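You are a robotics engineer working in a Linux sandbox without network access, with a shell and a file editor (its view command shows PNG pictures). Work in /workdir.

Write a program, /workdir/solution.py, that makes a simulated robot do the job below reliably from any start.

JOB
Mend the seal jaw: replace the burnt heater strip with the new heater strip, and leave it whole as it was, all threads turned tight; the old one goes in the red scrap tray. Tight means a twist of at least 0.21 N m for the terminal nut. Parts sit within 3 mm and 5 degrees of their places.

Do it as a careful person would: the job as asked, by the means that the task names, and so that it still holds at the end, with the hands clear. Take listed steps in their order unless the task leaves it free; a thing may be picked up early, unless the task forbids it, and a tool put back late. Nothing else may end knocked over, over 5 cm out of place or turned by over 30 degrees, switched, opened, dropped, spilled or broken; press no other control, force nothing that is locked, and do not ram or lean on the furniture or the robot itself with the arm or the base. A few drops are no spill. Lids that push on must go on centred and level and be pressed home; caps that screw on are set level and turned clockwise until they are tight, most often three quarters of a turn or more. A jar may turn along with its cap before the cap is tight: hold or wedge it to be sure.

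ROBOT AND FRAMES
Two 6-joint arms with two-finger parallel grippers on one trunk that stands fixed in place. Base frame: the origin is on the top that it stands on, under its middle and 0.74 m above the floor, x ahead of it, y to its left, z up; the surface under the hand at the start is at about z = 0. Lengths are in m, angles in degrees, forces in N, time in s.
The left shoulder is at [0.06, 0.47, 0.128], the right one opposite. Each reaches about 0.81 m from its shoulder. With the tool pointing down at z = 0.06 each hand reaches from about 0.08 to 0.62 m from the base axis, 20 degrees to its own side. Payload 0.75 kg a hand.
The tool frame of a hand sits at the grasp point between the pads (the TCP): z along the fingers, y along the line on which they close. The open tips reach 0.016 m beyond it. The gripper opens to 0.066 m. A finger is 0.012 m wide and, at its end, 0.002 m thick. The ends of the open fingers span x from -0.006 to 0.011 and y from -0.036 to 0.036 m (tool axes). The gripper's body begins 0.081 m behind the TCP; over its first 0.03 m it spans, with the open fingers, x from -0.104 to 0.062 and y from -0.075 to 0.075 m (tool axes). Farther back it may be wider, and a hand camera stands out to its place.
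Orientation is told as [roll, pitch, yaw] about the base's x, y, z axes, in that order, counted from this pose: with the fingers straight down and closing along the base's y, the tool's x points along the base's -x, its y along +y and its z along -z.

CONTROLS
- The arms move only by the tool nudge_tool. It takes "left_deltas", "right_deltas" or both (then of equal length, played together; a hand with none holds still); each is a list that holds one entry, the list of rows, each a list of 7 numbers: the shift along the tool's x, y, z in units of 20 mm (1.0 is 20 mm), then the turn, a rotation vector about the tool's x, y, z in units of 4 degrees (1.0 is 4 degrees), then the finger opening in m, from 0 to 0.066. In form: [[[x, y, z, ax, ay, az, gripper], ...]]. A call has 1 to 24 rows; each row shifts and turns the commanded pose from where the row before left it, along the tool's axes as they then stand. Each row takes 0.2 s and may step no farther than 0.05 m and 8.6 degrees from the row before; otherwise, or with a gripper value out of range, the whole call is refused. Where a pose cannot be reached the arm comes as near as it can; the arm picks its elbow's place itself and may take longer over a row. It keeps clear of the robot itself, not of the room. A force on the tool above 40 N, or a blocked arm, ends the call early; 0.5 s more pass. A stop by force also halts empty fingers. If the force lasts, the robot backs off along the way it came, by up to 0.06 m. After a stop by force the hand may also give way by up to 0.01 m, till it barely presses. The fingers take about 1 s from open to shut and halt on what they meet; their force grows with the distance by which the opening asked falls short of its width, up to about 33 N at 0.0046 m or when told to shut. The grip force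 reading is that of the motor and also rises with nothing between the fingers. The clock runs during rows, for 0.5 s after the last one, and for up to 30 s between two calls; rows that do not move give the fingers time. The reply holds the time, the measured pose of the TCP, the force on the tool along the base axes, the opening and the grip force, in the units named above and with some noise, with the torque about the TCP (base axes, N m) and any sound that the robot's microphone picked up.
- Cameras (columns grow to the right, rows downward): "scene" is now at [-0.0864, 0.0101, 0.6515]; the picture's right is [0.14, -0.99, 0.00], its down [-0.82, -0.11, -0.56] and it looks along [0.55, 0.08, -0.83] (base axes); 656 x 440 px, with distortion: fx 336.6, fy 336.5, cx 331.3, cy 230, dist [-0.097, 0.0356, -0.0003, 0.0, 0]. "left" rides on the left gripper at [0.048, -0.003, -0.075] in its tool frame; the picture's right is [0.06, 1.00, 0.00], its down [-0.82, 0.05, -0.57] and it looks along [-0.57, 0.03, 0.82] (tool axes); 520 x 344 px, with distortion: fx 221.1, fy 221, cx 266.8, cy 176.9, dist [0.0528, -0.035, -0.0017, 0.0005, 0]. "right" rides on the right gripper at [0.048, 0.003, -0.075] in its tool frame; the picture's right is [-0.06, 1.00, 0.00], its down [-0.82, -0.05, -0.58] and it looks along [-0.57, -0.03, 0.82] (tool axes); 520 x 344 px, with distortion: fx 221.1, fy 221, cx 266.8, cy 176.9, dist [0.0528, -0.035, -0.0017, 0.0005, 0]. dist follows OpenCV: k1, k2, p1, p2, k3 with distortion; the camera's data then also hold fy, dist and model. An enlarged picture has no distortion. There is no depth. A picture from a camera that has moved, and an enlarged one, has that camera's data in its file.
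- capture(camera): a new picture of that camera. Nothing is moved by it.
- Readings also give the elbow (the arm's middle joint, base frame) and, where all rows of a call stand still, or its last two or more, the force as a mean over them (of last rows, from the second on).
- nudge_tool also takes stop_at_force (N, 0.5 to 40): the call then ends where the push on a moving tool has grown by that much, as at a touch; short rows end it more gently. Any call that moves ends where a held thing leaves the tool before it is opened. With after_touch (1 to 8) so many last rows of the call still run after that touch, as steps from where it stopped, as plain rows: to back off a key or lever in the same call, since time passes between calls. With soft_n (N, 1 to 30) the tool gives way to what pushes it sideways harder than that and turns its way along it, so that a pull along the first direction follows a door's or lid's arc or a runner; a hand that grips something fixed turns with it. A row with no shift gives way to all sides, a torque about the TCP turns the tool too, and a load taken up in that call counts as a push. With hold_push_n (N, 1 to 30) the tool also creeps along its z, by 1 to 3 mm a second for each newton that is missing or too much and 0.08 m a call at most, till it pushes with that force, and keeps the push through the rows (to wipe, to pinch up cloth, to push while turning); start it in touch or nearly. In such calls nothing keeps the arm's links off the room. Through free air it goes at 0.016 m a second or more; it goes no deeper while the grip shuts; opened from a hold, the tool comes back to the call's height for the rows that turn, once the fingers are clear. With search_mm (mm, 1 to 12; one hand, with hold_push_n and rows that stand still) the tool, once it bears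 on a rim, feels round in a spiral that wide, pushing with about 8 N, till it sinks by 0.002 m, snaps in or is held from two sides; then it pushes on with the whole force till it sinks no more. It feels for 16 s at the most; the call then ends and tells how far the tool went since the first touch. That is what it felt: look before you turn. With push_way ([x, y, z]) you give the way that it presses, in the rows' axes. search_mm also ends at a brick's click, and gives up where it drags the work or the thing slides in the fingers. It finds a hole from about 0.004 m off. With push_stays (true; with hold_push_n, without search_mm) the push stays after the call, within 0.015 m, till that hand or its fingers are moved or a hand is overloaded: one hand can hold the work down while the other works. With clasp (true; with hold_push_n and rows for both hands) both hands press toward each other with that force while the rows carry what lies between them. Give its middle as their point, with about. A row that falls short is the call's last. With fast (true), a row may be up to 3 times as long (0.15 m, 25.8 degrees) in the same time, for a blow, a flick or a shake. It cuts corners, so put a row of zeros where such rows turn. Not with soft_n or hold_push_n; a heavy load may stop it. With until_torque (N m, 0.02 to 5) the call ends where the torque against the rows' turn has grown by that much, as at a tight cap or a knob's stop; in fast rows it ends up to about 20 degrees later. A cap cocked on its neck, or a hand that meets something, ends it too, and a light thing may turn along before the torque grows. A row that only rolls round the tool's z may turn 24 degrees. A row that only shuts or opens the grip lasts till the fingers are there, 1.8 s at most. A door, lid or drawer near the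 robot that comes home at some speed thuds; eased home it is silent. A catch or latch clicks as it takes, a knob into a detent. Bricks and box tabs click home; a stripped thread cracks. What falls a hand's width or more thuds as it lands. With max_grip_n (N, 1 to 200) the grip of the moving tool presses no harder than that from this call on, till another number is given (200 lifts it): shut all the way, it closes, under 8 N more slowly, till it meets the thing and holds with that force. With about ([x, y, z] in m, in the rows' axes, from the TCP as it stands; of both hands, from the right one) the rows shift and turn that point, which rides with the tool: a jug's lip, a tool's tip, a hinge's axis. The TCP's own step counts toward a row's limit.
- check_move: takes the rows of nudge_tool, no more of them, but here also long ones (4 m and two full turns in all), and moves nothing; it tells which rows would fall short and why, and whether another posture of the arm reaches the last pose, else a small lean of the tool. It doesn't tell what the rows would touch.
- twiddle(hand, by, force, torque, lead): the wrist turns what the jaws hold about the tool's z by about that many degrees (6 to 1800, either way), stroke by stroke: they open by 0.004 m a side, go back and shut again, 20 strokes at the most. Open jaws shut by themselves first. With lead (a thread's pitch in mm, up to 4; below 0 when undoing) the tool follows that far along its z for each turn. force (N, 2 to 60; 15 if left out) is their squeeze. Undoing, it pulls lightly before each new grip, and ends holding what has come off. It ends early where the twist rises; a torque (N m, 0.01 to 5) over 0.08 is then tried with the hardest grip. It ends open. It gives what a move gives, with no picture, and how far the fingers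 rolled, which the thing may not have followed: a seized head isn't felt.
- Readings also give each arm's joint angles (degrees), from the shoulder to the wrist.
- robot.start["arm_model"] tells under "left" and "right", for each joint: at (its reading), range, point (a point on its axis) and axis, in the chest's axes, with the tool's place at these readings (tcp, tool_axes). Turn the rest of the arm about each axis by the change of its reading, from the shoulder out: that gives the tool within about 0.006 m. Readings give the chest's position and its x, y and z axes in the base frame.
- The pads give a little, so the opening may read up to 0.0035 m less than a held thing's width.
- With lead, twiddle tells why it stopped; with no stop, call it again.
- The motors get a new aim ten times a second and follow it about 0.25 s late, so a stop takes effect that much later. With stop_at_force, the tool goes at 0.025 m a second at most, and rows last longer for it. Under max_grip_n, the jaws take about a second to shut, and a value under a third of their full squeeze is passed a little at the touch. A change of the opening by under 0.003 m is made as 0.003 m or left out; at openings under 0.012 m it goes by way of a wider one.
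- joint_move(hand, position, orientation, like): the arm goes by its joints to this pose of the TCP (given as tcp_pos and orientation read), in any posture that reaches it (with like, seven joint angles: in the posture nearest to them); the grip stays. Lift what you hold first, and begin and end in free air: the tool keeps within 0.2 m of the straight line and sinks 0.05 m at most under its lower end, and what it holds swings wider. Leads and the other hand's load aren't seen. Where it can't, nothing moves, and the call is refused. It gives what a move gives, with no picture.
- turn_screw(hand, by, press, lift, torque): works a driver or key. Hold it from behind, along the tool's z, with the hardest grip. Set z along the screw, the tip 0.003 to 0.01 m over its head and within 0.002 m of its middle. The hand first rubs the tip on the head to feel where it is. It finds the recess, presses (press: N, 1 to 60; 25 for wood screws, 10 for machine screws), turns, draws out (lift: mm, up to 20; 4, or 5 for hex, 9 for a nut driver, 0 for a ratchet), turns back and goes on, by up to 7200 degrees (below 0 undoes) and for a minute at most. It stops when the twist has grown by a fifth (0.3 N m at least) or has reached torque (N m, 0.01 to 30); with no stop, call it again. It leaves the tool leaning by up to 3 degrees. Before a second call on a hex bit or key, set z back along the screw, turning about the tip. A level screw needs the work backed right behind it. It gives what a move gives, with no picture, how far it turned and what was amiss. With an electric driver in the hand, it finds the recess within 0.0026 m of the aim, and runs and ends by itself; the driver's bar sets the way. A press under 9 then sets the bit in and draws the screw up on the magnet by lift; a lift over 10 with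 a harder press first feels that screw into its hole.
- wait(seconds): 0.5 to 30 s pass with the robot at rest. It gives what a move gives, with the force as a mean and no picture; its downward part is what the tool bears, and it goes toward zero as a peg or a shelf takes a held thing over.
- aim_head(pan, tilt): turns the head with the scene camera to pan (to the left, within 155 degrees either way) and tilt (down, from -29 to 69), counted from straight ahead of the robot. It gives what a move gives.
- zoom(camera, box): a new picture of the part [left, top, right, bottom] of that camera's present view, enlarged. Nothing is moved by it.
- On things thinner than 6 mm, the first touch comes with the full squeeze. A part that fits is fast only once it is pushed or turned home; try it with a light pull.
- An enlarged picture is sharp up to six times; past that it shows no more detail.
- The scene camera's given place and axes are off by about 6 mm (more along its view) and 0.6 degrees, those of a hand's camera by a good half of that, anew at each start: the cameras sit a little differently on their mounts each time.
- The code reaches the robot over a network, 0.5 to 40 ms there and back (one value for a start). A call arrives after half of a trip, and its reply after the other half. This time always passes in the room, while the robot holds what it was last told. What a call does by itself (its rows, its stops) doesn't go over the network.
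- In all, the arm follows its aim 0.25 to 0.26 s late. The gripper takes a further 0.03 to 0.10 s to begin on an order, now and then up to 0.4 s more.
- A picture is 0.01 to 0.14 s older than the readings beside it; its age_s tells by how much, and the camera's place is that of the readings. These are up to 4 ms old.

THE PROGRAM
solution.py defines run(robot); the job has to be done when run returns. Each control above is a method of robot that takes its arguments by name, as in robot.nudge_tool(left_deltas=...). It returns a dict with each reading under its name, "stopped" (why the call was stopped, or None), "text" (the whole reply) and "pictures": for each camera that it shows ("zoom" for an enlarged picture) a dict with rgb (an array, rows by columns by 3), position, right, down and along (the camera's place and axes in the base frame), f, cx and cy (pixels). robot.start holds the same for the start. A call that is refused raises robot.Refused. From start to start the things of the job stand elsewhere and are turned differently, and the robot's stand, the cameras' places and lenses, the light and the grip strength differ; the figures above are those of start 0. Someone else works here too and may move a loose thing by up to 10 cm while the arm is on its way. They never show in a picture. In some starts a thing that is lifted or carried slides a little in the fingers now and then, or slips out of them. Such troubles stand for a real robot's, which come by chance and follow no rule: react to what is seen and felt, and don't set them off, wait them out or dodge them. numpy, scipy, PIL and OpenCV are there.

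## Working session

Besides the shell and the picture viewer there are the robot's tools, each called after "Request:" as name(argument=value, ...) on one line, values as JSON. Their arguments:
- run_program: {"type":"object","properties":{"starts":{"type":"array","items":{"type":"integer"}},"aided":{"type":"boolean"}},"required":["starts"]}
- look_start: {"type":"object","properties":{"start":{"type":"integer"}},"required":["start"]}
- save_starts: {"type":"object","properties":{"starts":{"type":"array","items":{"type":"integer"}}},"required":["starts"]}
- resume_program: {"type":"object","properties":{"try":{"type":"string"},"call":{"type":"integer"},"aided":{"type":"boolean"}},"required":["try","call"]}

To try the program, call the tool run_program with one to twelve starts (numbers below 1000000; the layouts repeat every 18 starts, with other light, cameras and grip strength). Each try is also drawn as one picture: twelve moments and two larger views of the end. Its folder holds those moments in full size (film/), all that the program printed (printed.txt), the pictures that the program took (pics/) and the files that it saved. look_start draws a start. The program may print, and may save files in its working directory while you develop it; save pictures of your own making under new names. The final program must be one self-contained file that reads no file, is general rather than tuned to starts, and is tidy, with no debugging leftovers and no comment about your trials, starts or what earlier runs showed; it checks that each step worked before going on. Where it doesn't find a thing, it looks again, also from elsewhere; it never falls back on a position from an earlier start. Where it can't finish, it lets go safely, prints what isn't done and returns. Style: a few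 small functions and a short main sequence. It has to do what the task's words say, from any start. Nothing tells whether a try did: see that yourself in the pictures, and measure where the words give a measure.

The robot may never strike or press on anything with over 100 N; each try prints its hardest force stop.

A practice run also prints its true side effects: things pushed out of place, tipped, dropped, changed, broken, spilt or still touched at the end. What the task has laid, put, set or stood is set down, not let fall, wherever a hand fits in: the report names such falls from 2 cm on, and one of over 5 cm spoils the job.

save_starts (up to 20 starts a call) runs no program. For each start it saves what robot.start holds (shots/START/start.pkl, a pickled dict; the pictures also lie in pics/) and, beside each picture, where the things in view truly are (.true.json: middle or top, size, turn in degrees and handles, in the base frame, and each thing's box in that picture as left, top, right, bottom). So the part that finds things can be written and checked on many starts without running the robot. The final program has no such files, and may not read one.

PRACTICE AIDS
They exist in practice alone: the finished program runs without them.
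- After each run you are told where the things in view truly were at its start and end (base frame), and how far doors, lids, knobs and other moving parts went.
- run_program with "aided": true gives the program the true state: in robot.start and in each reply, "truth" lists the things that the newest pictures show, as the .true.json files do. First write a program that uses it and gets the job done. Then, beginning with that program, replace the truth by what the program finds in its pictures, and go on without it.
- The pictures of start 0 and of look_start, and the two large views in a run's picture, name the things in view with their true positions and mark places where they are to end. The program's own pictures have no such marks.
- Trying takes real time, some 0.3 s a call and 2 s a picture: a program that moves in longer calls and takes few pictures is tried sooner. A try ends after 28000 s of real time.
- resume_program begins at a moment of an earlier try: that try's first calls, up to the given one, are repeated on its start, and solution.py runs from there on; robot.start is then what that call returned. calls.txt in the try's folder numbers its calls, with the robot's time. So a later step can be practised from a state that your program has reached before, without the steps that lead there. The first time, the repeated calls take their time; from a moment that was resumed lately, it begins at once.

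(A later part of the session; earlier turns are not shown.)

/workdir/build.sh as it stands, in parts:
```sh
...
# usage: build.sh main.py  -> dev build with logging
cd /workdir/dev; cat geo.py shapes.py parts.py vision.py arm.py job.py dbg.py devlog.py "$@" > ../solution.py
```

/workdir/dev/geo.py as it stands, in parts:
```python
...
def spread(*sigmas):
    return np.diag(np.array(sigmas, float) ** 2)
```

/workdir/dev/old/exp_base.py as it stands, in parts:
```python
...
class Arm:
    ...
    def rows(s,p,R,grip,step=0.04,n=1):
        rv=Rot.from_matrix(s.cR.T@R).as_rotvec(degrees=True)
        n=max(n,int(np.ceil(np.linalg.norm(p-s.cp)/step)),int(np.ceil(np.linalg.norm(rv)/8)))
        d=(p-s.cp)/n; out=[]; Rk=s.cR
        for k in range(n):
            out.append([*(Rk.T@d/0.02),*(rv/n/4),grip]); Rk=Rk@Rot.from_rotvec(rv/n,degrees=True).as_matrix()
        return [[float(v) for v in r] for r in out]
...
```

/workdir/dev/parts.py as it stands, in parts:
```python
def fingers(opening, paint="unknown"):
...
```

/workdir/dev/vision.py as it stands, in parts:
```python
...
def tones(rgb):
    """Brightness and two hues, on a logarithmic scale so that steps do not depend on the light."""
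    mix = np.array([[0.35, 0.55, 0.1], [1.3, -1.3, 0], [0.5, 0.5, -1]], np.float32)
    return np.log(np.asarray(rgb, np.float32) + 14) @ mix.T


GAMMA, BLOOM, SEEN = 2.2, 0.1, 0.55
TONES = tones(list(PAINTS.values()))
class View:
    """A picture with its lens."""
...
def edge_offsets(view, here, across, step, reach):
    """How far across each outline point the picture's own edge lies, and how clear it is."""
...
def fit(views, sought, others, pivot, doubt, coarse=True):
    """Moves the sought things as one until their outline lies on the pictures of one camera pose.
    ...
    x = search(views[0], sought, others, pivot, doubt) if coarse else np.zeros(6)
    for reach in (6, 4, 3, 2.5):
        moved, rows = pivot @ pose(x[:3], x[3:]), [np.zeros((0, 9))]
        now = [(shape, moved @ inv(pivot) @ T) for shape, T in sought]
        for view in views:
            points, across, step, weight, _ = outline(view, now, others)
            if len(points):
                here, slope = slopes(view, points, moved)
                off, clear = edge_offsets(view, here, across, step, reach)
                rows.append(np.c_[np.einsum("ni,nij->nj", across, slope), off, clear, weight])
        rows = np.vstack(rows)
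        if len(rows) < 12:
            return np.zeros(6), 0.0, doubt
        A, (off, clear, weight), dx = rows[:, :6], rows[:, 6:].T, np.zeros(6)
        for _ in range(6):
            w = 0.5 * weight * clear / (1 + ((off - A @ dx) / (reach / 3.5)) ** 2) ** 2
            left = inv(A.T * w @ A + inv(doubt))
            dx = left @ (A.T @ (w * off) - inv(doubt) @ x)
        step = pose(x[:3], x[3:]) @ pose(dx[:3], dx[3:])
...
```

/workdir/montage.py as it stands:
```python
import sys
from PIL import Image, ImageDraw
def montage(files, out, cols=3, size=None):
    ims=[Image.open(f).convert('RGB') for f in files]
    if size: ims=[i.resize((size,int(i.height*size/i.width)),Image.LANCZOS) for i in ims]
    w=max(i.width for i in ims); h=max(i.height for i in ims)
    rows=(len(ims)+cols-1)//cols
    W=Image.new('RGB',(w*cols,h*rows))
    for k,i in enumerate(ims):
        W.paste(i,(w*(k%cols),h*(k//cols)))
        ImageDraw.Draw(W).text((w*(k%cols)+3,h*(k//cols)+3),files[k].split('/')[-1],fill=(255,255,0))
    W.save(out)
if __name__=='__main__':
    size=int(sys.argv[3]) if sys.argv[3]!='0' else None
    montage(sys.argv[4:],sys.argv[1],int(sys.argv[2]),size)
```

```bash
cd /workdir; sed -n '/take_off right nut/,$p' runs/021_start12/notes.txt | cut -c1-190 | head -70; echo; echo ==== 0; cat runs/021_start0/notes.txt | cut -c1-250 | head -90
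```

```text
== 228 t=447.6 take_off right nut [('terminal nut', [0.16, 0.255, 0.008], -103.0, 0), ('terminal nut', [0.302, -0.144, 0.008], 16.0, 180)]
fetch right bush right [ 0. -0. 90.]
  [231] t=454.1 BASE+BURNT+COVER+FRAME+B share 0.87 x [-0.69 -0.12 -0.1  -0.03 -0.41  0.02] sd [0.04 0.05 0.15 0.09 0.06 0.06]
  [234] t=456.8 BASE+BURNT+COVER+FRAME+B share 0.87 x [ 0.28  0.2  -0.06 -0.01 -0.16 -0.03] sd [0.04 0.05 0.15 0.08 0.07 0.07]
shut right bush 16.0 [-0.12  0.   17.15]
  [242] t=467.4 BUSH share 0.93 x [ 0.06  0.28 -0.44 -0.09  0.01 -0.  ] sd [0.09 0.2  0.35 0.46 0.2  0.01]
down right bush [ 155. -155.    0.] -0.0 [-0.21 -1.42 -2.59 -0.33  0.1   0.1 ] 16.0
  [247] t=472.2 BUSH share 0.98 x [-1.16  0.96 -0.24 -0.11  0.01  0.03] sd [0.1  0.17 0.54 0.94 0.62 0.52]
== 247 t=472.2 take_off right bush [('ceramic bush', [0.124, 0.211, 0.006], -90.0, 0), ('ceramic bush', [0.158, -0.154, 0.006], -91.0, 0)]
== 247 t=472.2 bring_near new strip [('new heater strip', [0.347, -0.301, 0.005], -135.0, 0), ('burnt heater strip', [0.201, 0.05, 0.041], -90.0, 0)]
fetch frame left [ -0.  -0. -90.]
  [252] t=481.4 BASE+BURNT+COVER+FRAME share 0.63 x [ 0.42 -0.27  1.69 -0.16 -0.36 -0.02] sd [0.04 0.18 0.17 0.11 0.05 0.03]
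  [256] t=484.0 BASE+BURNT+COVER+FRAME share 0.75 x [ 1.33  0.41 -0.25 -0.35  1.08  0.16] sd [0.02 0.21 0.12 0.09 0.06 0.02]
shut frame 43.2 [-0.16  0.   16.02]
  [264] t=494.3 FRAME share 0.90 x [-0.    0.12  0.56  0.17 -0.06 -0.08] sd [0.03 0.22 0.1  0.08 0.16 0.02]
down frame [300.  25.   0.] -0.0 [-0.64 -1.27 -4.5  -0.16 -0.01  0.03] 43.2
  [270] t=499.4 FRAME share 0.92 x [ 2.21  1.1   0.86  0.15 -0.17  0.1 ] sd [0.03 0.23 0.13 0.11 0.25 0.02]
== 270 t=499.4 take_off frame [('clamp frame', [0.305, 0.027, 0.004], -90.0, 0)]
fetch cover left [ -0.  -0. -90.]
  [274] t=502.8 BASE+BURNT+COVER share 0.74 x [-2.17  0.08 -0.41  0.14  0.18 -0.24] sd [0.02 0.15 0.13 0.08 0.05 0.02]
  [278] t=505.4 BASE+BURNT+COVER share 0.76 x [ 0.18 -0.31 -0.06 -0.02 -0.03 -0.06] sd [0.02 0.19 0.11 0.08 0.05 0.02]
shut cover 19.0 [-0.28  0.   28.5 ]
  [285] t=513.9 COVER share 0.76 x [-0.   -0.59 -0.31  0.7  -0.01  0.17] sd [0.05 0.48 0.16 0.2  0.15 0.04]
down cover [380.  50.   0.] -0.0 [-1.08  0.87 -3.16  0.09  0.29  0.07] 19.0
  [291] t=519.0 COVER share 0.72 x [ 2.21 -1.63  0.49  1.45  0.32  0.15] sd [0.08 0.54 0.28 0.32 0.26 0.04]
== 291 t=519.0 take_off cover [('seal cover', [0.386, 0.05, 0.011], -90.0, 0)]
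fetch burnt strip left [ -0.  -0. -90.]
  [295] t=522.9 BASE+BURNT share 0.60 x [-0.83  2.26  1.32  0.29  1.06 -0.05] sd [0.04 0.27 0.22 0.12 0.1  0.02]
  [299] t=525.2 BASE+BURNT share 0.21 x [-0.4  -0.36 -1.59 -0.01  0.29 -0.09] sd [0.03 0.38 0.16 0.12 0.06 0.03]
TROUBLE 299 the burnt strip is not where it was
  [303] t=531.5 TRAY share 0.91 x [-0.38 -0.14  0.05  0.25 -0.17  0.04] sd [0.26 0.21 0.29 0.18 0.4  0.12]
spot scrap tray (array([309.87, 328.69,  -0.  ]), np.float64(-0.07392561988172522))
  [304] t=531.5 STRIP share 0.94 x [-0.12 -0.16  0.01  0.11  0.17  0.03] sd [0.29 0.31 0.3  0.48 0.48 0.41]
spot new strip (array([ 344.04, -308.09,   -0.  ]), np.float64(-44.71183515527285))
  [305] t=531.5 COVER share 0.98 x [ 2.99 -2.48 -0.04  0.1  -0.02 -0.01] sd [0.26 0.35 0.3  0.49 0.5  0.38]
spot cover (array([380.79,  49.23,   0.  ]), np.float64(0.058952170574082786))
  [306] t=531.5 FRAME share 0.79 x [ 2.88 -2.38  0.01  0.03 -0.32  0.34] sd [0.2  0.26 0.3  0.47 0.35 0.29]
spot frame (array([300.5 ,  25.36,   0.  ]), np.float64(-0.02262467946423801))
  [307] t=531.5 BUSH share 1.00 x [-0.92 -3.41  0.    0.02  0.03 -0.11] sd [0.15 0.12 0.3  0.46 0.47 2.34]
spot right bush (array([ 154.68, -154.59,    0.  ]), np.float64(-3.182374085080087e-05))
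  [308] t=531.5 BUSH share 0.99 x [ 0.27  1.42 -0.02  0.06  0.01  0.  ] sd [0.14 0.14 0.3  0.46 0.46 2.35]
spot left bush (array([120.76, 209.2 ,   0.  ]), np.float64(0.0017463519476795387))
  [309] t=531.5 NUT share 0.81 x [ 0.15 -0.05 -0.    0.01  0.06  0.15] sd [0.23 0.16 0.3  0.49 0.48 2.2 ]
spot right nut (array([ 296.08, -146.94,    0.  ]), np.float64(0.14447131009216627))
  [310] t=531.5 NUT share 0.95 x [ 1.99 -0.47  0.01 -0.04  0.02  0.22] sd [0.18 0.18 0.3  0.48 0.48 2.2 ]
spot left nut (array([155.63, 255.1 ,   0.  ]), np.float64(0.0008505836384534625))
fetch burnt strip left [ -0.  -0. -90.]
  [314] t=539.0 BASE+BURNT share 0.44 x [ 0.02  0.76 -1.03 -0.56  0.51 -0.16] sd [0.04 0.29 0.24 0.14 0.08 0.03]
TROUBLE 314 the burnt strip is not where it was
  [318] t=544.9 TRAY share 0.90 x [-0.41 -0.14  0.05  0.24 -0.15  0.05] sd [0.26 0.21 0.29 0.18 0.4  0.12]
spot scrap tray (array([309.87, 328.69,  -0.  ]), np.float64(-0.07392561988172522))
  [319] t=544.9 STRIP share 0.94 x [-0.12 -0.15  0.01  0.11  0.17  0.03] sd [0.29 0.31 0.3  0.48 0.48 0.41]
spot new strip (array([ 344.04, -308.09,   -0.  ]), np.float64(-44.71183515527285))
  [320] t=544.9 COVER share 0.98 x [ 2.99 -2.49 -0.04  0.1  -0.02 -0.02] sd [0.26 0.35 0.3  0.49 0.5  0.38]
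spot cover (array([380.79,  49.23,   0.  ]), np.float64(0.058952170574082786))
  [321] t=544.9 FRAME share 0.80 x [ 2.88 -2.37  0.01  0.02 -0.32  0.34] sd [0.2  0.26 0.3  0.47 0.35 0.29]
spot frame (array([300.5 ,  25.36,   0.  ]), np.float64(-0.02262467946423801))
  [322] t=544.9 BUSH share 1.00 x [-0.92 -3.41  0.    0.03  0.03 -0.09] sd [0.15 0.12 0.3  0.46 0.47 2.34]
spot right bush (array([ 154.68, -154.59,    0.  ]), np.float64(-3.182374085080087e-05))
  [323] t=544.9 BUSH share 0.99 x [ 0.27  1.42 -0.01  0.06  0.02 -0.  ] sd [0.14 0.14 0.3  0.46 0.46 2.35]
spot left bush (array([120.76, 209.2 ,   0.  ]), np.float64(0.0017463519476795387))
  [324] t=544.9 NUT share 0.83 x [ 0.15 -0.06 -0.01  0.    0.07  0.13] sd [0.23 0.16 0.3  0.49 0.48 2.19]
spot right nut (array([ 296.08, -146.94,    0.  ]), np.float64(0.14447131009216627))
  [325] t=544.9 NUT share 0.96 x [ 1.98 -0.47  0.01 -0.03  0.02  0.14] sd [0.18 0.18 0.3  0.48 0.48 2.17]
spot left nut (array([155.63, 255.1 ,   0.  ]), np.float64(0.0008505836384534625))
fetch burnt strip left [ -0.  -0. -90.]
  [329] t=552.1 BASE+BURNT share 0.41 x [ 0.16  0.48 -1.28 -0.78  0.41 -0.21] sd [0.04 0.28 0.18 0.13 0.07 0.03]
TROUBLE 329 the burnt strip is not where it was
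  [333] t=558.2 TRAY share 0.91 x [-0.43 -0.15  0.05  0.23 -0.16  0.07] sd [0.26 0.21 0.29 0.18 0.4  0.12]
spot scrap tray (array([309.87, 328.69,  -0.  ]), np.float64(-0.07392561988172522))

==== 0
calibrate left [-2.25  0.09  7.69  0.29  0.13 -0.12] 1.0
calibrate right [-0.08  1.76 -4.    0.17  0.06 -0.36] 0.9870270236827086
== 10 t=10.0 prepare  []
  [13] t=11.4 BASE+BURNT+COVER+FRAME+B share 0.93 x [-1.8  -0.69 -0.14  0.15 -0.51 -0.66] sd [0.14 0.17 0.28 0.19 0.16 0.08]
spot jaw (array([152.2 ,  51.31,   0.  ]), np.float64(-0.6575113930441607))
  [14] t=11.4 TRAY share 0.93 x [-4.18 -2.81  0.12  1.12 -0.23 -0.26] sd [0.23 0.22 0.29 0.19 0.37 0.13]
spot scrap tray (array([265.82, 331.19,   0.  ]), np.float64(-0.26246061607708265))
  [15] t=11.4 STRIP share 0.93 x [ 0.48 -0.87 -0.04  0.11  0.18  2.48] sd [0.19 0.26 0.3  0.42 0.48 0.23]
spot new strip (array([ 146.91, -247.48,   -0.  ]), np.float64(-27.520979824249373))
== 15 t=11.4 survey  []
fetch left nut left [ -0.  -0. -90.]
  [18] t=32.3 BASE+BURNT+COVER+FRAME+B share 0.85 x [-10.39   8.55  -0.69   0.73   4.05   3.22] sd [0.05 0.09 0.21 0.11 0.05 0.06]
  [21] t=35.1 BASE+BURNT+COVER+FRAME+B share 0.88 x [ 0.75 -0.37 -0.12 -0.31  0.13  0.07] sd [0.05 0.06 0.15 0.07 0.05 0.05]
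stroke 164 27.7 [-0.49 -1.45 18.39] 0.0
stroke 329 29.0 [-0.59 -1.62 18.21] -0.01
stroke 493 27.8 [-0.48 -1.84 18.48] -0.04
stroke 657 28.6 [-0.66 -1.45 18.72] -0.03
stroke 821 28.1 [-0.67 -1.84 18.36] -0.11
stroke 985 28.3 [-0.64 -1.72 18.59] -0.07
stroke 1149 28.1 [-0.97 -2.66 18.97] -0.08
stroke 1314 28.3 [-0.6  -0.92 18.88] 0.0
stroke 1478 28.9 [-0.49 -1.31 19.02] -0.05
stroke 1643 27.8 [-0.56 -0.62 19.27] 0.0
stroke 1808 29.0 [-0.69 -1.23 19.13] 0.04
stroke 1972 27.8 [-0.46 -1.09 19.35] 0.02
stroke 2137 28.9 [-0.44 -0.49 19.39] 0.02
stroke 2301 29.0 [-0.21 -0.69 22.38] -0.05
shut left nut 29.0 [-0.11  0.   18.02]
  [63] t=132.8 NUT share 0.51 x [-0.06  1.94 -2.12 -0.21 -0.01  0.  ] sd [0.11 0.36 0.72 0.49 0.19 0.01]
  [63] t=132.8 NUT share 0.85 x [ 0.07  0.98 -5.04  1.51  0.02 -0.  ] sd [0.08 0.3  0.38 0.95 0.19 0.01]
down left nut [110. 260.   0.] -0.0 [-0.16  0.5  -2.7   0.38 -0.05  0.07] 28.6
  [68] t=137.9 NUT share 0.71 x [ 0.58  0.21  0.72 -0.5  -0.22  0.05] sd [0.18 0.23 0.44 0.83 0.81 0.54]
== 68 t=137.9 take_off left nut [('terminal nut', [0.108, 0.258, 0.008], -99.0, 0), ('terminal nut', [0.15, -0.05, 0.073], -90.0, 0)]
fetch left bush left [ -0.  -0. -90.]
  [71] t=140.5 BASE+BURNT+COVER+FRAME+B share 0.90 x [-0.77  0.43 -0.6   0.15  0.14 -0.13] sd [0.04 0.06 0.18 0.1  0.05 0.06]
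  [74] t=143.0 BASE+BURNT+COVER+FRAME+B share 0.94 x [ 0.21  0.11 -0.29 -0.04  0.01  0.07] sd [0.04 0.06 0.16 0.08 0.06 0.06]
shut left bush 16.1 [ 0.01  0.   18.21]
  [81] t=152.5 BUSH share 0.88 x [ 0.02 -1.22 -0.49  0.06 -0.   -0.  ] sd [0.1  0.26 0.46 0.47 0.2  0.01]
down left bush [155. 300.   0.] -0.0 [-0.11  0.98 -2.47  0.08 -0.12  0.07] 16.1
  [86] t=157.2 BUSH share 0.99 x [ 0.5  -0.08 -1.4   0.57  0.59  0.01] sd [0.1  0.19 0.56 0.84 0.61 0.56]
== 86 t=157.2 take_off left bush [('ceramic bush', [0.154, 0.299, 0.006], -90.0, 0)]
fetch right nut right [ 3.14  3.14 89.96]
  [90] t=166.7 BASE+BURNT+COVER+FRAME+B share 0.94 x [-0.91  4.24  3.68  1.87 -1.81  3.7 ] sd [0.05 0.06 0.15 0.07 0.05 0.05]
!! 91 ['time: 169.0', "right hand out of reach, approached as far as the arm can: row 2 (row 2: the arm would meet the robot's body; short by 0.005 m and 1.0 degrees)", "right joints allow a turn about the tool's z of: [190.0, -150.0]"]
TROUBLE 92 the right arm was stopped on its way
  [96] t=175.1 TRAY share 0.90 x [-0.22 -0.07  0.12  1.11 -0.23 -0.06] sd [0.24 0.22 0.29 0.2  0.39 0.13]
spot scrap tray (array([265.82, 331.19,   0.  ]), np.float64(-0.26246061607708265))
  [97] t=175.1 STRIP share 0.92 x [-0.12  0.11 -0.04  0.08  0.18 -0.01] sd [0.19 0.26 0.3  0.42 0.48 0.22]
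spot new strip (array([ 146.91, -247.48,   -0.  ]), np.float64(-27.520979824249373))
  [98] t=175.1 BUSH share 0.99 x [ 3.16  0.79 -0.01  0.06  0.07 -0.3 ] sd [0.16 0.18 0.3  0.47 0.46 2.24]
spot left bush (array([155.52, 299.45,   0.  ]), np.float64(-0.001601558094279372))
  [99] t=175.1 NUT share 0.95 x [ 1.93 -0.07 -0.01 -0.04  0.02  0.24] sd [0.17 0.18 0.3  0.48 0.48 2.14]
spot left nut (array([110.13, 260.37,   0.  ]), np.float64(-0.0005671651818123056))
fetch right nut right [ 4.71  4.71 89.91]
  [102] t=180.9 BASE+BURNT+COVER+FRAME+B share 0.94 x [ 0.59  0.12  0.2  -0.03 -0.01 -0.04] sd [0.05 0.06 0.15 0.08 0.05 0.05]
  [105] t=183.8 BASE+BURNT+COVER+FRAME+B share 0.89 x [-0.86  0.01  0.11 -0.02 -0.03  0.1 ] sd [0.05 0.06 0.15 0.08 0.07 0.05]
stroke -165 29.3 [ 0.82  2.32 19.82] -0.04
stroke -329 28.2 [ 1.02  3.13 21.26] -0.12
stroke -494 29.3 [ 1.3   1.84 22.35] -0.11
stroke -658 28.1 [ 0.94  3.13 23.25] -0.05
stroke -822 29.3 [ 1.01  2.04 23.85] -0.05
stroke -986 28.2 [ 1.02  2.55 25.19] -0.04
stroke -1151 29.3 [ 0.91  1.85 25.87] -0.11
stroke -1315 28.2 [ 1.03  2.95 27.18] -0.07
stroke -1480 29.3 [ 1.11  1.96 27.97] 0.0
stroke -1644 28.2 [ 1.13  2.86 29.1 ] -0.03
stroke -1808 29.3 [ 1.1   2.07 29.38] -0.03
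stroke -1972 28.2 [ 1.22  2.98 31.11] -0.05
stroke -2137 29.3 [ 1.22  2.47 31.67] 0.01
stroke -2301 27.8 [ 1.81  2.49 33.53] -0.13
stroke -2466 29.0 [ 1.89  1.91 34.41] 0.01
stroke -2630 29.0 [ 1.99  2.12 35.26] -0.01
stroke -2794 27.7 [ 1.87  1.13 36.64] -0.04
stroke -2958 28.9 [ 1.89  1.62 37.57] 0.01
stroke -3123 28.9 [ 2.1   2.23 38.61] -0.02
TROUBLE 144 the right nut does not come off
  [150] t=298.2 TRAY share 0.89 x [-0.29 -0.06  0.11  1.14 -0.13 -0.04] sd [0.24 0.22 0.29 0.19 0.39 0.12]
spot scrap tray (array([265.82, 331.19,   0.  ]), np.float64(-0.26246061607708265))
  [151] t=298.2 STRIP share 0.92 x [-0.12  0.1  -0.04  0.09  0.19 -0.01] sd [0.19 0.25 0.3  0.41 0.48 0.22]
spot new strip (array([ 146.91, -247.48,   -0.  ]), np.float64(-27.520979824249373))
  [152] t=298.2 BUSH share 0.99 x [ 3.16  0.79 -0.01  0.06  0.07 -0.31] sd [0.16 0.18 0.3  0.47 0.46 2.24]
spot left bush (array([155.52, 299.45,   0.  ]), np.float64(-0.001601558094279372))
  [153] t=298.2 NUT share 0.95 x [ 1.93 -0.06 -0.01 -0.05  0.02  0.3 ] sd [0.17 0.18 0.3  0.48 0.48 2.15]
spot left nut (array([110.13, 260.37,   0.  ]), np.float64(-0.0005671651818123056))
fetch right nut right [ 4.71  4.71 89.91]
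  [156] t=304.0 BASE+BURNT+COVER+FRAME+B share 0.78 x [ 0.46  0.22 -0.01 -0.04  0.05  0.02] sd [0.06 0.05 0.2  0.11 0.07 0.05]
  [159] t=307.1 BASE+BURNT+COVER+FRAME+B share 0.71 x [-0.59 -0.2   0.24 -0.04  0.1   0.04] sd [0.07 0.06 0.21 0.09 0.1  0.05]
TROUBLE 162 the right nut is not in the fingers
  [167] t=321.8 TRAY share 0.91 x [-0.22 -0.09  0.13  1.11 -0.24 -0.07] sd [0.24 0.22 0.29 0.2  0.39 0.13]
spot scrap tray (array([265.82, 331.19,   0.  ]), np.float64(-0.26246061607708265))
```

```bash
cd /workdir; python3 montage.py pics/m.png 1 1700 runs/021_start12/fit0252*.jpg runs/021_start12/fit0295*.jpg runs/021_start12/fit0299*.jpg runs/021_start12/fit0314*.jpg
```

```text
(no output)
```

View /workdir/pics/m.png

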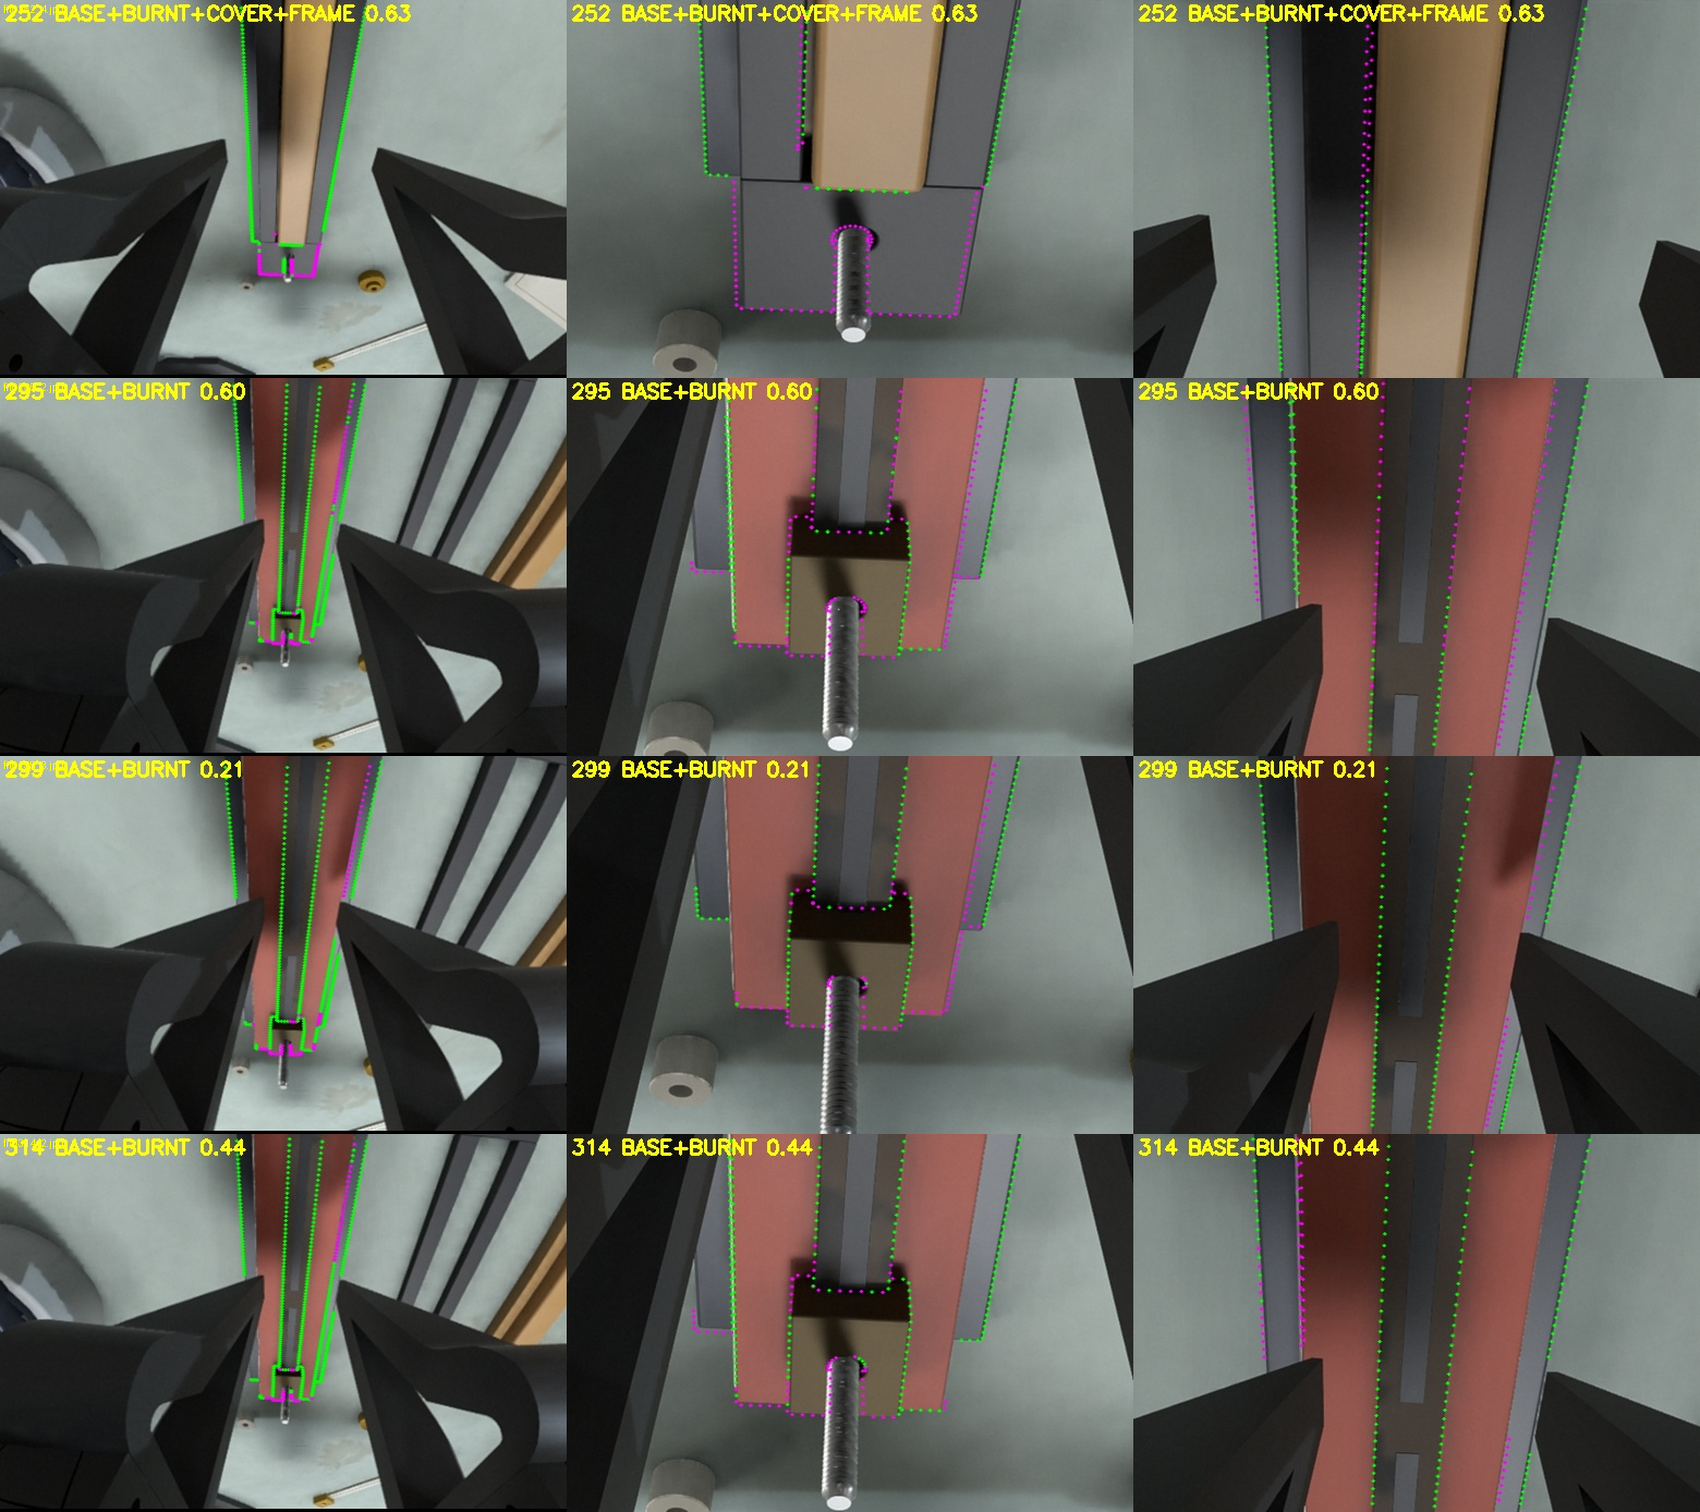

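```bash
cd /workdir/dev; cat off.py s7.py s8.py; cp vision.py old/vision_021.py; python3 - <<'E'
s=open('vision.py').read()
def rep(a,b,n=1):
    global s
    assert s.count(a)>=1,a
    s=s.replace(a,b) if n==0 else s.replace(a,b,n)
rep('''                off, clear = edge_offsets(view, here, across, step, reach)
                rows.append(np.c_[np.einsum("ni,nij->nj", across, slope), off, clear, weight])
''','''                grain = max(1, PLAY * view.f[0] / np.median(points[:, 2]))
                off, clear = edge_offsets(view, here, across, step, reach * grain)
                rows.append(np.c_[np.einsum("ni,nij->nj", across, slope) / grain, off / grain, clear, weight])
''')
rep('GAMMA, BLOOM, SEEN = 2.2, 0.1, 0.55','GAMMA, BLOOM, PLAY, SEEN = 2.2, 0.1, 0.35, 0.55')
open('vision.py','w').write(s)
E
cat > t20.py <<'E'
import sys,pickle
exec(open('off.py').read())
for run in sys.argv[1:]:
    L=pickle.load(open(f'../runs/{run}/log.pkl','rb'))['log']
    done=set()
    for e in L:
        if e['tag']!='fit': continue
        views=[]
        for d in e['views']:
            v=View.__new__(View); v.__dict__.update(d); v.rgb=v.rgb.astype(np.float32); v.tones=tones(v.rgb); views.append(v)
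        seen=[[(globals()[n] if n!='?' else None,T) for n,T in g] for g in e['seen']]
        seen[1]=[(s if s is not None else fingers(e['opening']),T) for s,T in seen[1]]
        sought=[(s,e['M']@T) for s,T in seen[0]]; piv=e['M']@e['pivot']
        out=[]
        for P in (0,0.25,0.35,0.5):
            PLAY=P
            x,sh,left=fit(views,sought,seen[1],piv,spread(1.5,1.5,1.5,1,1,1),False)
            out.append(f'{sh:.2f} {x[:3].round(1)}')
        print(e['call'],'+'.join(n for n,T in e['seen'][0])[:22].ljust(22),f"{e['share']:.2f} |",' | '.join(out))
E
python3 t20.py 021_start12
```

```text
import pickle,sys
for f in 'geo shapes parts vision arm job dbg'.split(): exec(open(f'/workdir/dev/{f}.py').read())
def mkview(d):
    v=View.__new__(View); v.__dict__.update(d); v.rgb=v.rgb.astype(np.float32); v.tones=tones(v.rgb); return v
def loadlog(*runs): return [e for r in runs for e in pickle.load(open(f'/workdir/runs/{r}/log.pkl','rb'))['log']]
def groups(e): return [[(globals()[n] if n!='?' else fingers(e['opening']),T) for n,T in g] for g in e['seen']]
def mkarm(k,side):
    class R: start=pickle.load(open(f'/workdir/shots/{k}/start.pkl','rb'))
    return Arm(R,side)
exec(open('/workdir/dev/off.py').read())
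for r in ('019_start0','019_start5'):
  for e in loadlog(r):
    if e['side']:
        P=e['M']@e['pivot']; a=mkarm(int(r[-1]),e['side']); read=a.chain(e['q'])[0]
        W=read@e['mount']@P
        print(e['call'],e['side'],e['q'],W[:3,3],turn_of(W),np.round(read[:3,3],1))
exec(open('/workdir/dev/off.py').read())
for e in loadlog('019_start0','019_start5'):
    V=[mkview(d) for d in e['views']]; s,o=groups(e); names='+'.join(n for n,T in e['seen'][0])[:26]
    x,share,left=fit(V,s,o,e['pivot'],spread(5,5,.3,.5,.5,2.5) if not e['side'] else spread(5,5,3,2,2,3)); print(e['call'],names,round(e['share'],2),round(share,2),x,e['x'])
18 BASE+BURNT+COVER+FRAME 0.80 | 0.80 [0. 0. 0.] | 0.80 [0. 0. 0.] | 0.82 [0. 0. 0.] | 0.83 [0. 0. 0.]
21 BASE+BURNT+COVER+FRAME 0.90 | 0.91 [ 0. -0. -0.] | 0.91 [ 0. -0. -0.] | 0.92 [ 0. -0. -0.] | 0.92 [0. 0. 0.]
61 NUT                    0.67 | 0.85 [ 0.2 -0.7 -1.7] | 0.85 [ 0.2 -0.7 -1.6] | 0.85 [ 0.2 -0.6 -1.6] | 0.87 [ 0.1 -0.6 -1.4]
61 NUT                    0.85 | 0.85 [ 0.  -0.1 -0.1] | 0.85 [ 0.  -0.  -0.1] | 0.85 [-0. -0. -0.] | 0.87 [-0. -0. -0.]
66 NUT                    0.65 | 0.65 [-0. -0.  0.] | 0.71 [-0. -0.  0.] | 0.71 [-0.   0.   0.1] | 0.74 [-0.   0.   0.1]
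69 BASE+BURNT+COVER+FRAME 0.92 | 0.92 [ 0. -0. -0.] | 0.93 [ 0. -0. -0.] | 0.93 [0. 0. 0.] | 0.92 [-0.   0.   0.1]
72 BASE+BURNT+COVER+FRAME 0.91 | 0.91 [ 0. -0. -0.] | 0.91 [ 0. -0.  0.] | 0.92 [0. 0. 0.] | 0.93 [-0.   0.   0.1]
78 BUSH                   0.54 | 0.56 [ 0.1 -0.5 -0.9] | 0.56 [ 0.1 -0.5 -0.8] | 0.57 [ 0.1 -0.3 -0.6] | 0.58 [ 0.1 -0.3 -0.5]
78 BUSH                   0.56 | 0.55 [ 0.  -0.1 -0.2] | 0.56 [ 0.  -0.1 -0.2] | 0.56 [ 0.  -0.1 -0.2] | 0.56 [ 0.  -0.  -0.2]
83 BUSH                   0.97 | 0.97 [ 0.  -0.1 -0.2] | 0.98 [ 0.  -0.1 -0.2] | 0.98 [ 0.  -0.1 -0.3] | 0.97 [ 0.  -0.1 -0.3]
87 BASE+BURNT+COVER+FRAME 0.96 | 0.96 [-0. -0. -0.] | 0.96 [-0. -0. -0.] | 0.97 [ 0.  0. -0.] | 0.97 [ 0. -0. -0.]
90 BASE+BURNT+COVER+FRAME 0.92 | 0.92 [-0.  0. -0.] | 0.92 [-0.  0. -0.] | 0.93 [ 0. -0. -0.] | 0.96 [ 0. -0. -0.]
142 BASE+BURNT+COVER+FRAME 0.77 | 0.77 [-0. -0. -0.] | 0.77 [-0. -0. -0.] | 0.77 [-0. -0. -0.] | 0.80 [ 0. -0.  0.]
145 BASE+BURNT+COVER+FRAME 0.71 | 0.71 [ 0.  0. -0.] | 0.71 [ 0.  0. -0.] | 0.71 [ 0.  0. -0.] | 0.74 [ 0.  0. -0.]
196 BASE+BURNT+COVER+FRAME 0.71 | 0.71 [-0.  0. -0.] | 0.71 [-0. -0.  0.] | 0.71 [ 0. -0.  0.] | 0.73 [ 0.1 -0.   0. ]
199 BASE+BURNT+COVER+FRAME 0.52 | 0.52 [ 0.  0. -0.] | 0.56 [ 0. -0.  0.] | 0.68 [ 0.1 -0.   0. ] | 0.68 [ 0.1 -0.  -0. ]
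209 BASE+BURNT+COVER+FRAME 0.70 | 0.70 [-0.  0. -0.] | 0.71 [-0. -0.  0.] | 0.71 [ 0. -0. -0.] | 0.73 [ 0. -0.  0.]
212 BASE+BURNT+COVER+FRAME 0.66 | 0.66 [ 0.  0. -0.] | 0.67 [ 0.  0. -0.] | 0.67 [ 0. -0. -0.] | 0.68 [ 0. -0. -0.]
231 BASE+BURNT+COVER+FRAME 0.87 | 0.87 [-0.  0. -0.] | 0.89 [ 0.  0. -0.] | 0.90 [ 0.  0. -0.] | 0.92 [ 0.1  0.  -0. ]
234 BASE+BURNT+COVER+FRAME 0.87 | 0.86 [-0.  0. -0.] | 0.86 [ 0.  0. -0.] | 0.89 [0. 0. 0.] | 0.89 [ 0. -0.  0.]
242 BUSH                   0.93 | 0.93 [ 0.   0.1 -0.2] | 0.93 [ 0.   0.1 -0.2] | 0.93 [ 0.   0.1 -0.3] | 0.94 [ 0.1  0.1 -0.3]
247 BUSH                   0.98 | 0.98 [ 0.   0.  -0.1] | 0.98 [ 0.   0.  -0.1] | 0.98 [ 0.   0.  -0.2] | 0.98 [ 0.   0.1 -0.2]
252 BASE+BURNT+COVER+FRAME 0.63 | 0.63 [-0.  0. -0.] | 0.64 [-0.  0. -0.] | 0.66 [-0.  0. -0.] | 0.70 [-0.  0.  0.]
256 BASE+BURNT+COVER+FRAME 0.75 | 0.76 [ 0.  -0.  -0.1] | 0.76 [ 0.  -0.  -0.1] | 0.78 [ 0.  -0.  -0.1] | 0.84 [ 0.  -0.  -0.1]
264 FRAME                  0.90 | 0.89 [ 0. -0. -0.] | 0.90 [ 0.  -0.1 -0. ] | 0.94 [ 0.  -0.2  0. ] | 0.95 [-0.  -0.1  0. ]
270 FRAME                  0.92 | 0.92 [0. 0. 0.] | 0.93 [-0. -0.  0.] | 0.93 [-0.  -0.1  0. ] | 0.97 [-0.  -0.2  0.1]
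274 BASE+BURNT+COVER       0.74 | 0.74 [ 0. -0.  0.] | 0.75 [-0. -0. -0.] | 0.79 [ 0.  0. -0.] | 0.83 [ 0.   0.  -0.1]
278 BASE+BURNT+COVER       0.76 | 0.76 [ 0. -0. -0.] | 0.78 [ 0. -0. -0.] | 0.82 [ 0. -0. -0.] | 0.85 [ 0.  -0.1 -0.1]
285 COVER                  0.76 | 0.76 [ 0.  -0.5 -0.1] | 0.80 [ 0.  -0.4 -0.1] | 0.80 [ 0.  -0.2 -0.1] | 0.81 [-0.   0.1 -0.1]
291 COVER                  0.72 | 0.71 [-0.   0.   0.1] | 0.76 [-0.   0.3  0.1] | 0.80 [-0.   0.4  0. ] | 0.85 [-0.   0.5 -0.1]
295 BASE+BURNT             0.60 | 0.64 [0.  0.2 0.3] | 0.68 [0.  0.1 0.3] | 0.82 [0.1 0.1 0.1] | 0.92 [ 0.1  0.1 -0.5]
299 BASE+BURNT             0.21 | 0.76 [-0.  -1.1 -0.1] | 0.76 [-0.  -1.1 -0.1] | 0.84 [-0.  -1.1 -0.1] | 0.90 [-0.1 -1.1 -0.2]
314 BASE+BURNT             0.44 | 0.39 [ 0.   0.1 -0.1] | 0.50 [ 0.   0.  -0.2] | 0.66 [-0.  -0.1 -0.2] | 0.92 [-0.1 -0.3 -0.2]
329 BASE+BURNT             0.41 | 0.68 [-0.6 -2.1 -0.4] | 0.68 [-0.6 -2.1 -0.3] | 0.74 [-0.1 -0.2  0.1] | 0.94 [-0.1 -0.4  0.2]
344 BASE+BURNT             0.53 | 0.53 [-0.  0. -0.] | 0.68 [-0.3 -1.8 -2. ] | 0.81 [-0.  -0.1 -0.3] | 0.93 [ 0.1 -0.3 -0.9]
359 BASE+BURNT             0.70 | 0.69 [-0.  0.  0.] | 0.68 [-0.3 -2.  -2.2] | 0.77 [-0.  -0.2 -0.4] | 0.93 [ 0.  -0.5 -1.3]
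363 BASE+BURNT             0.30 | 0.62 [-0.  -1.3 -0.3] | 0.71 [-0.  -1.3 -0.3] | 0.86 [-0.  -1.3 -0.3] | 0.92 [-0.1 -1.2 -0.3]
```

```bash
cd /workdir; python3 montage.py pics/m.png 1 1300 runs/021_start12/fit0066*.jpg $(ls runs/021_start12/fit0078*.jpg | head -1) $(ls runs/021_start12/fit0061*.jpg | tail -1) runs/021_start12/fit0018*.jpg; for s in 0 1 2 9 15; do grep -hE "NUT share|BUSH share" runs/021_start$s/notes.txt | head -5| cut -c1-100; done
```

```text
  [63] t=132.8 NUT share 0.51 x [-0.06  1.94 -2.12 -0.21 -0.01  0.  ] sd [0.11 0.36 0.72 0.49 0.19 0
  [63] t=132.8 NUT share 0.85 x [ 0.07  0.98 -5.04  1.51  0.02 -0.  ] sd [0.08 0.3  0.38 0.95 0.19 0
  [68] t=137.9 NUT share 0.71 x [ 0.58  0.21  0.72 -0.5  -0.22  0.05] sd [0.18 0.23 0.44 0.83 0.81 0
  [81] t=152.5 BUSH share 0.88 x [ 0.02 -1.22 -0.49  0.06 -0.   -0.  ] sd [0.1  0.26 0.46 0.47 0.2  
  [86] t=157.2 BUSH share 0.99 x [ 0.5  -0.08 -1.4   0.57  0.59  0.01] sd [0.1  0.19 0.56 0.84 0.61 
  [62] t=132.7 NUT share 0.43 x [-0.16  1.23 -1.73 -0.07 -0.04  0.  ] sd [0.11 0.45 0.76 0.49 0.2  0
  [62] t=132.7 NUT share 0.89 x [ 0.06 -0.53 -5.42  1.11  0.01  0.  ] sd [0.08 0.29 0.34 0.88 0.19 0
  [67] t=137.9 NUT share 0.70 x [-0.21 -0.18  0.65 -0.56 -0.14 -0.03] sd [0.2  0.23 0.42 0.89 0.86 0
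  [81] t=158.5 BUSH share 0.99 x [-0.01 -0.3  -0.51 -0.11 -0.    0.  ] sd [0.08 0.2  0.36 0.47 0.2  
  [86] t=163.6 BUSH share 0.98 x [ 0.36  1.22 -1.51 -0.73  0.03  0.03] sd [0.11 0.19 0.56 0.86 0.66 
  [60] t=130.1 NUT share 0.57 x [-0.03  2.46 -2.83 -0.23 -0.01  0.  ] sd [0.09 0.34 0.63 0.48 0.19 0
  [60] t=130.1 NUT share 0.87 x [ 0.08  1.55 -5.21  0.89  0.01  0.  ] sd [0.08 0.3  0.36 0.89 0.19 0
  [65] t=135.5 NUT share 0.71 x [ 0.87  0.61  0.92 -0.58 -0.08  0.06] sd [0.19 0.22 0.39 0.8  0.83 0
  [79] t=151.8 BUSH share 0.57 x [-0.03 -0.19 -0.38  0.1  -0.01 -0.  ] sd [0.11 0.5  0.72 0.49 0.2  
  [79] t=151.8 BUSH share 0.60 x [-0.01  0.1  -0.45  2.69 -0.   -0.  ] sd [0.11 0.83 0.97 1.36 0.2  
  [64] t=134.0 NUT share 0.70 x [-0.08  1.88 -2.98 -0.15 -0.03 -0.  ] sd [0.09 0.27 0.47 0.47 0.19 0
  [64] t=134.0 NUT share 0.85 x [ 0.03  1.25 -4.39  0.16 -0.   -0.  ] sd [0.08 0.26 0.33 0.85 0.19 0
  [69] t=139.0 NUT share 0.75 x [ 0.11  1.18  0.84 -0.5  -0.22  0.03] sd [0.21 0.23 0.39 0.86 0.92 0
  [84] t=156.7 BUSH share 0.74 x [-0.03 -1.3  -0.28  0.12 -0.   -0.  ] sd [0.11 0.33 0.5  0.48 0.2  
  [89] t=161.4 BUSH share 0.99 x [ 0.04  1.83 -1.79  1.05  0.67  0.05] sd [0.11 0.2  0.52 0.81 0.64 
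  [62] t=133.0 NUT share 0.66 x [ 0.    1.19 -1.9  -0.14  0.    0.  ] sd [0.09 0.24 0.49 0.48 0.19 0
  [62] t=133.0 NUT share 0.84 x [ 0.07  0.95 -3.22  1.38  0.02  0.  ] sd [0.08 0.29 0.34 0.88 0.19 0
  [67] t=137.9 NUT share 0.62 x [-1.58 -2.05  1.32 -0.69 -0.3  -0.09] sd [0.25 0.25 0.53 1.   1.04 0
  [83] t=156.5 BUSH share 0.76 x [-0.05 -0.2  -0.81  0.08 -0.01 -0.  ] sd [0.11 0.32 0.54 0.48 0.2  
  [88] t=161.4 BUSH share 0.99 x [-1.28 -1.86 -1.98  1.13  0.06 -0.09] sd [0.1  0.2  0.55 0.81 0.66 
```

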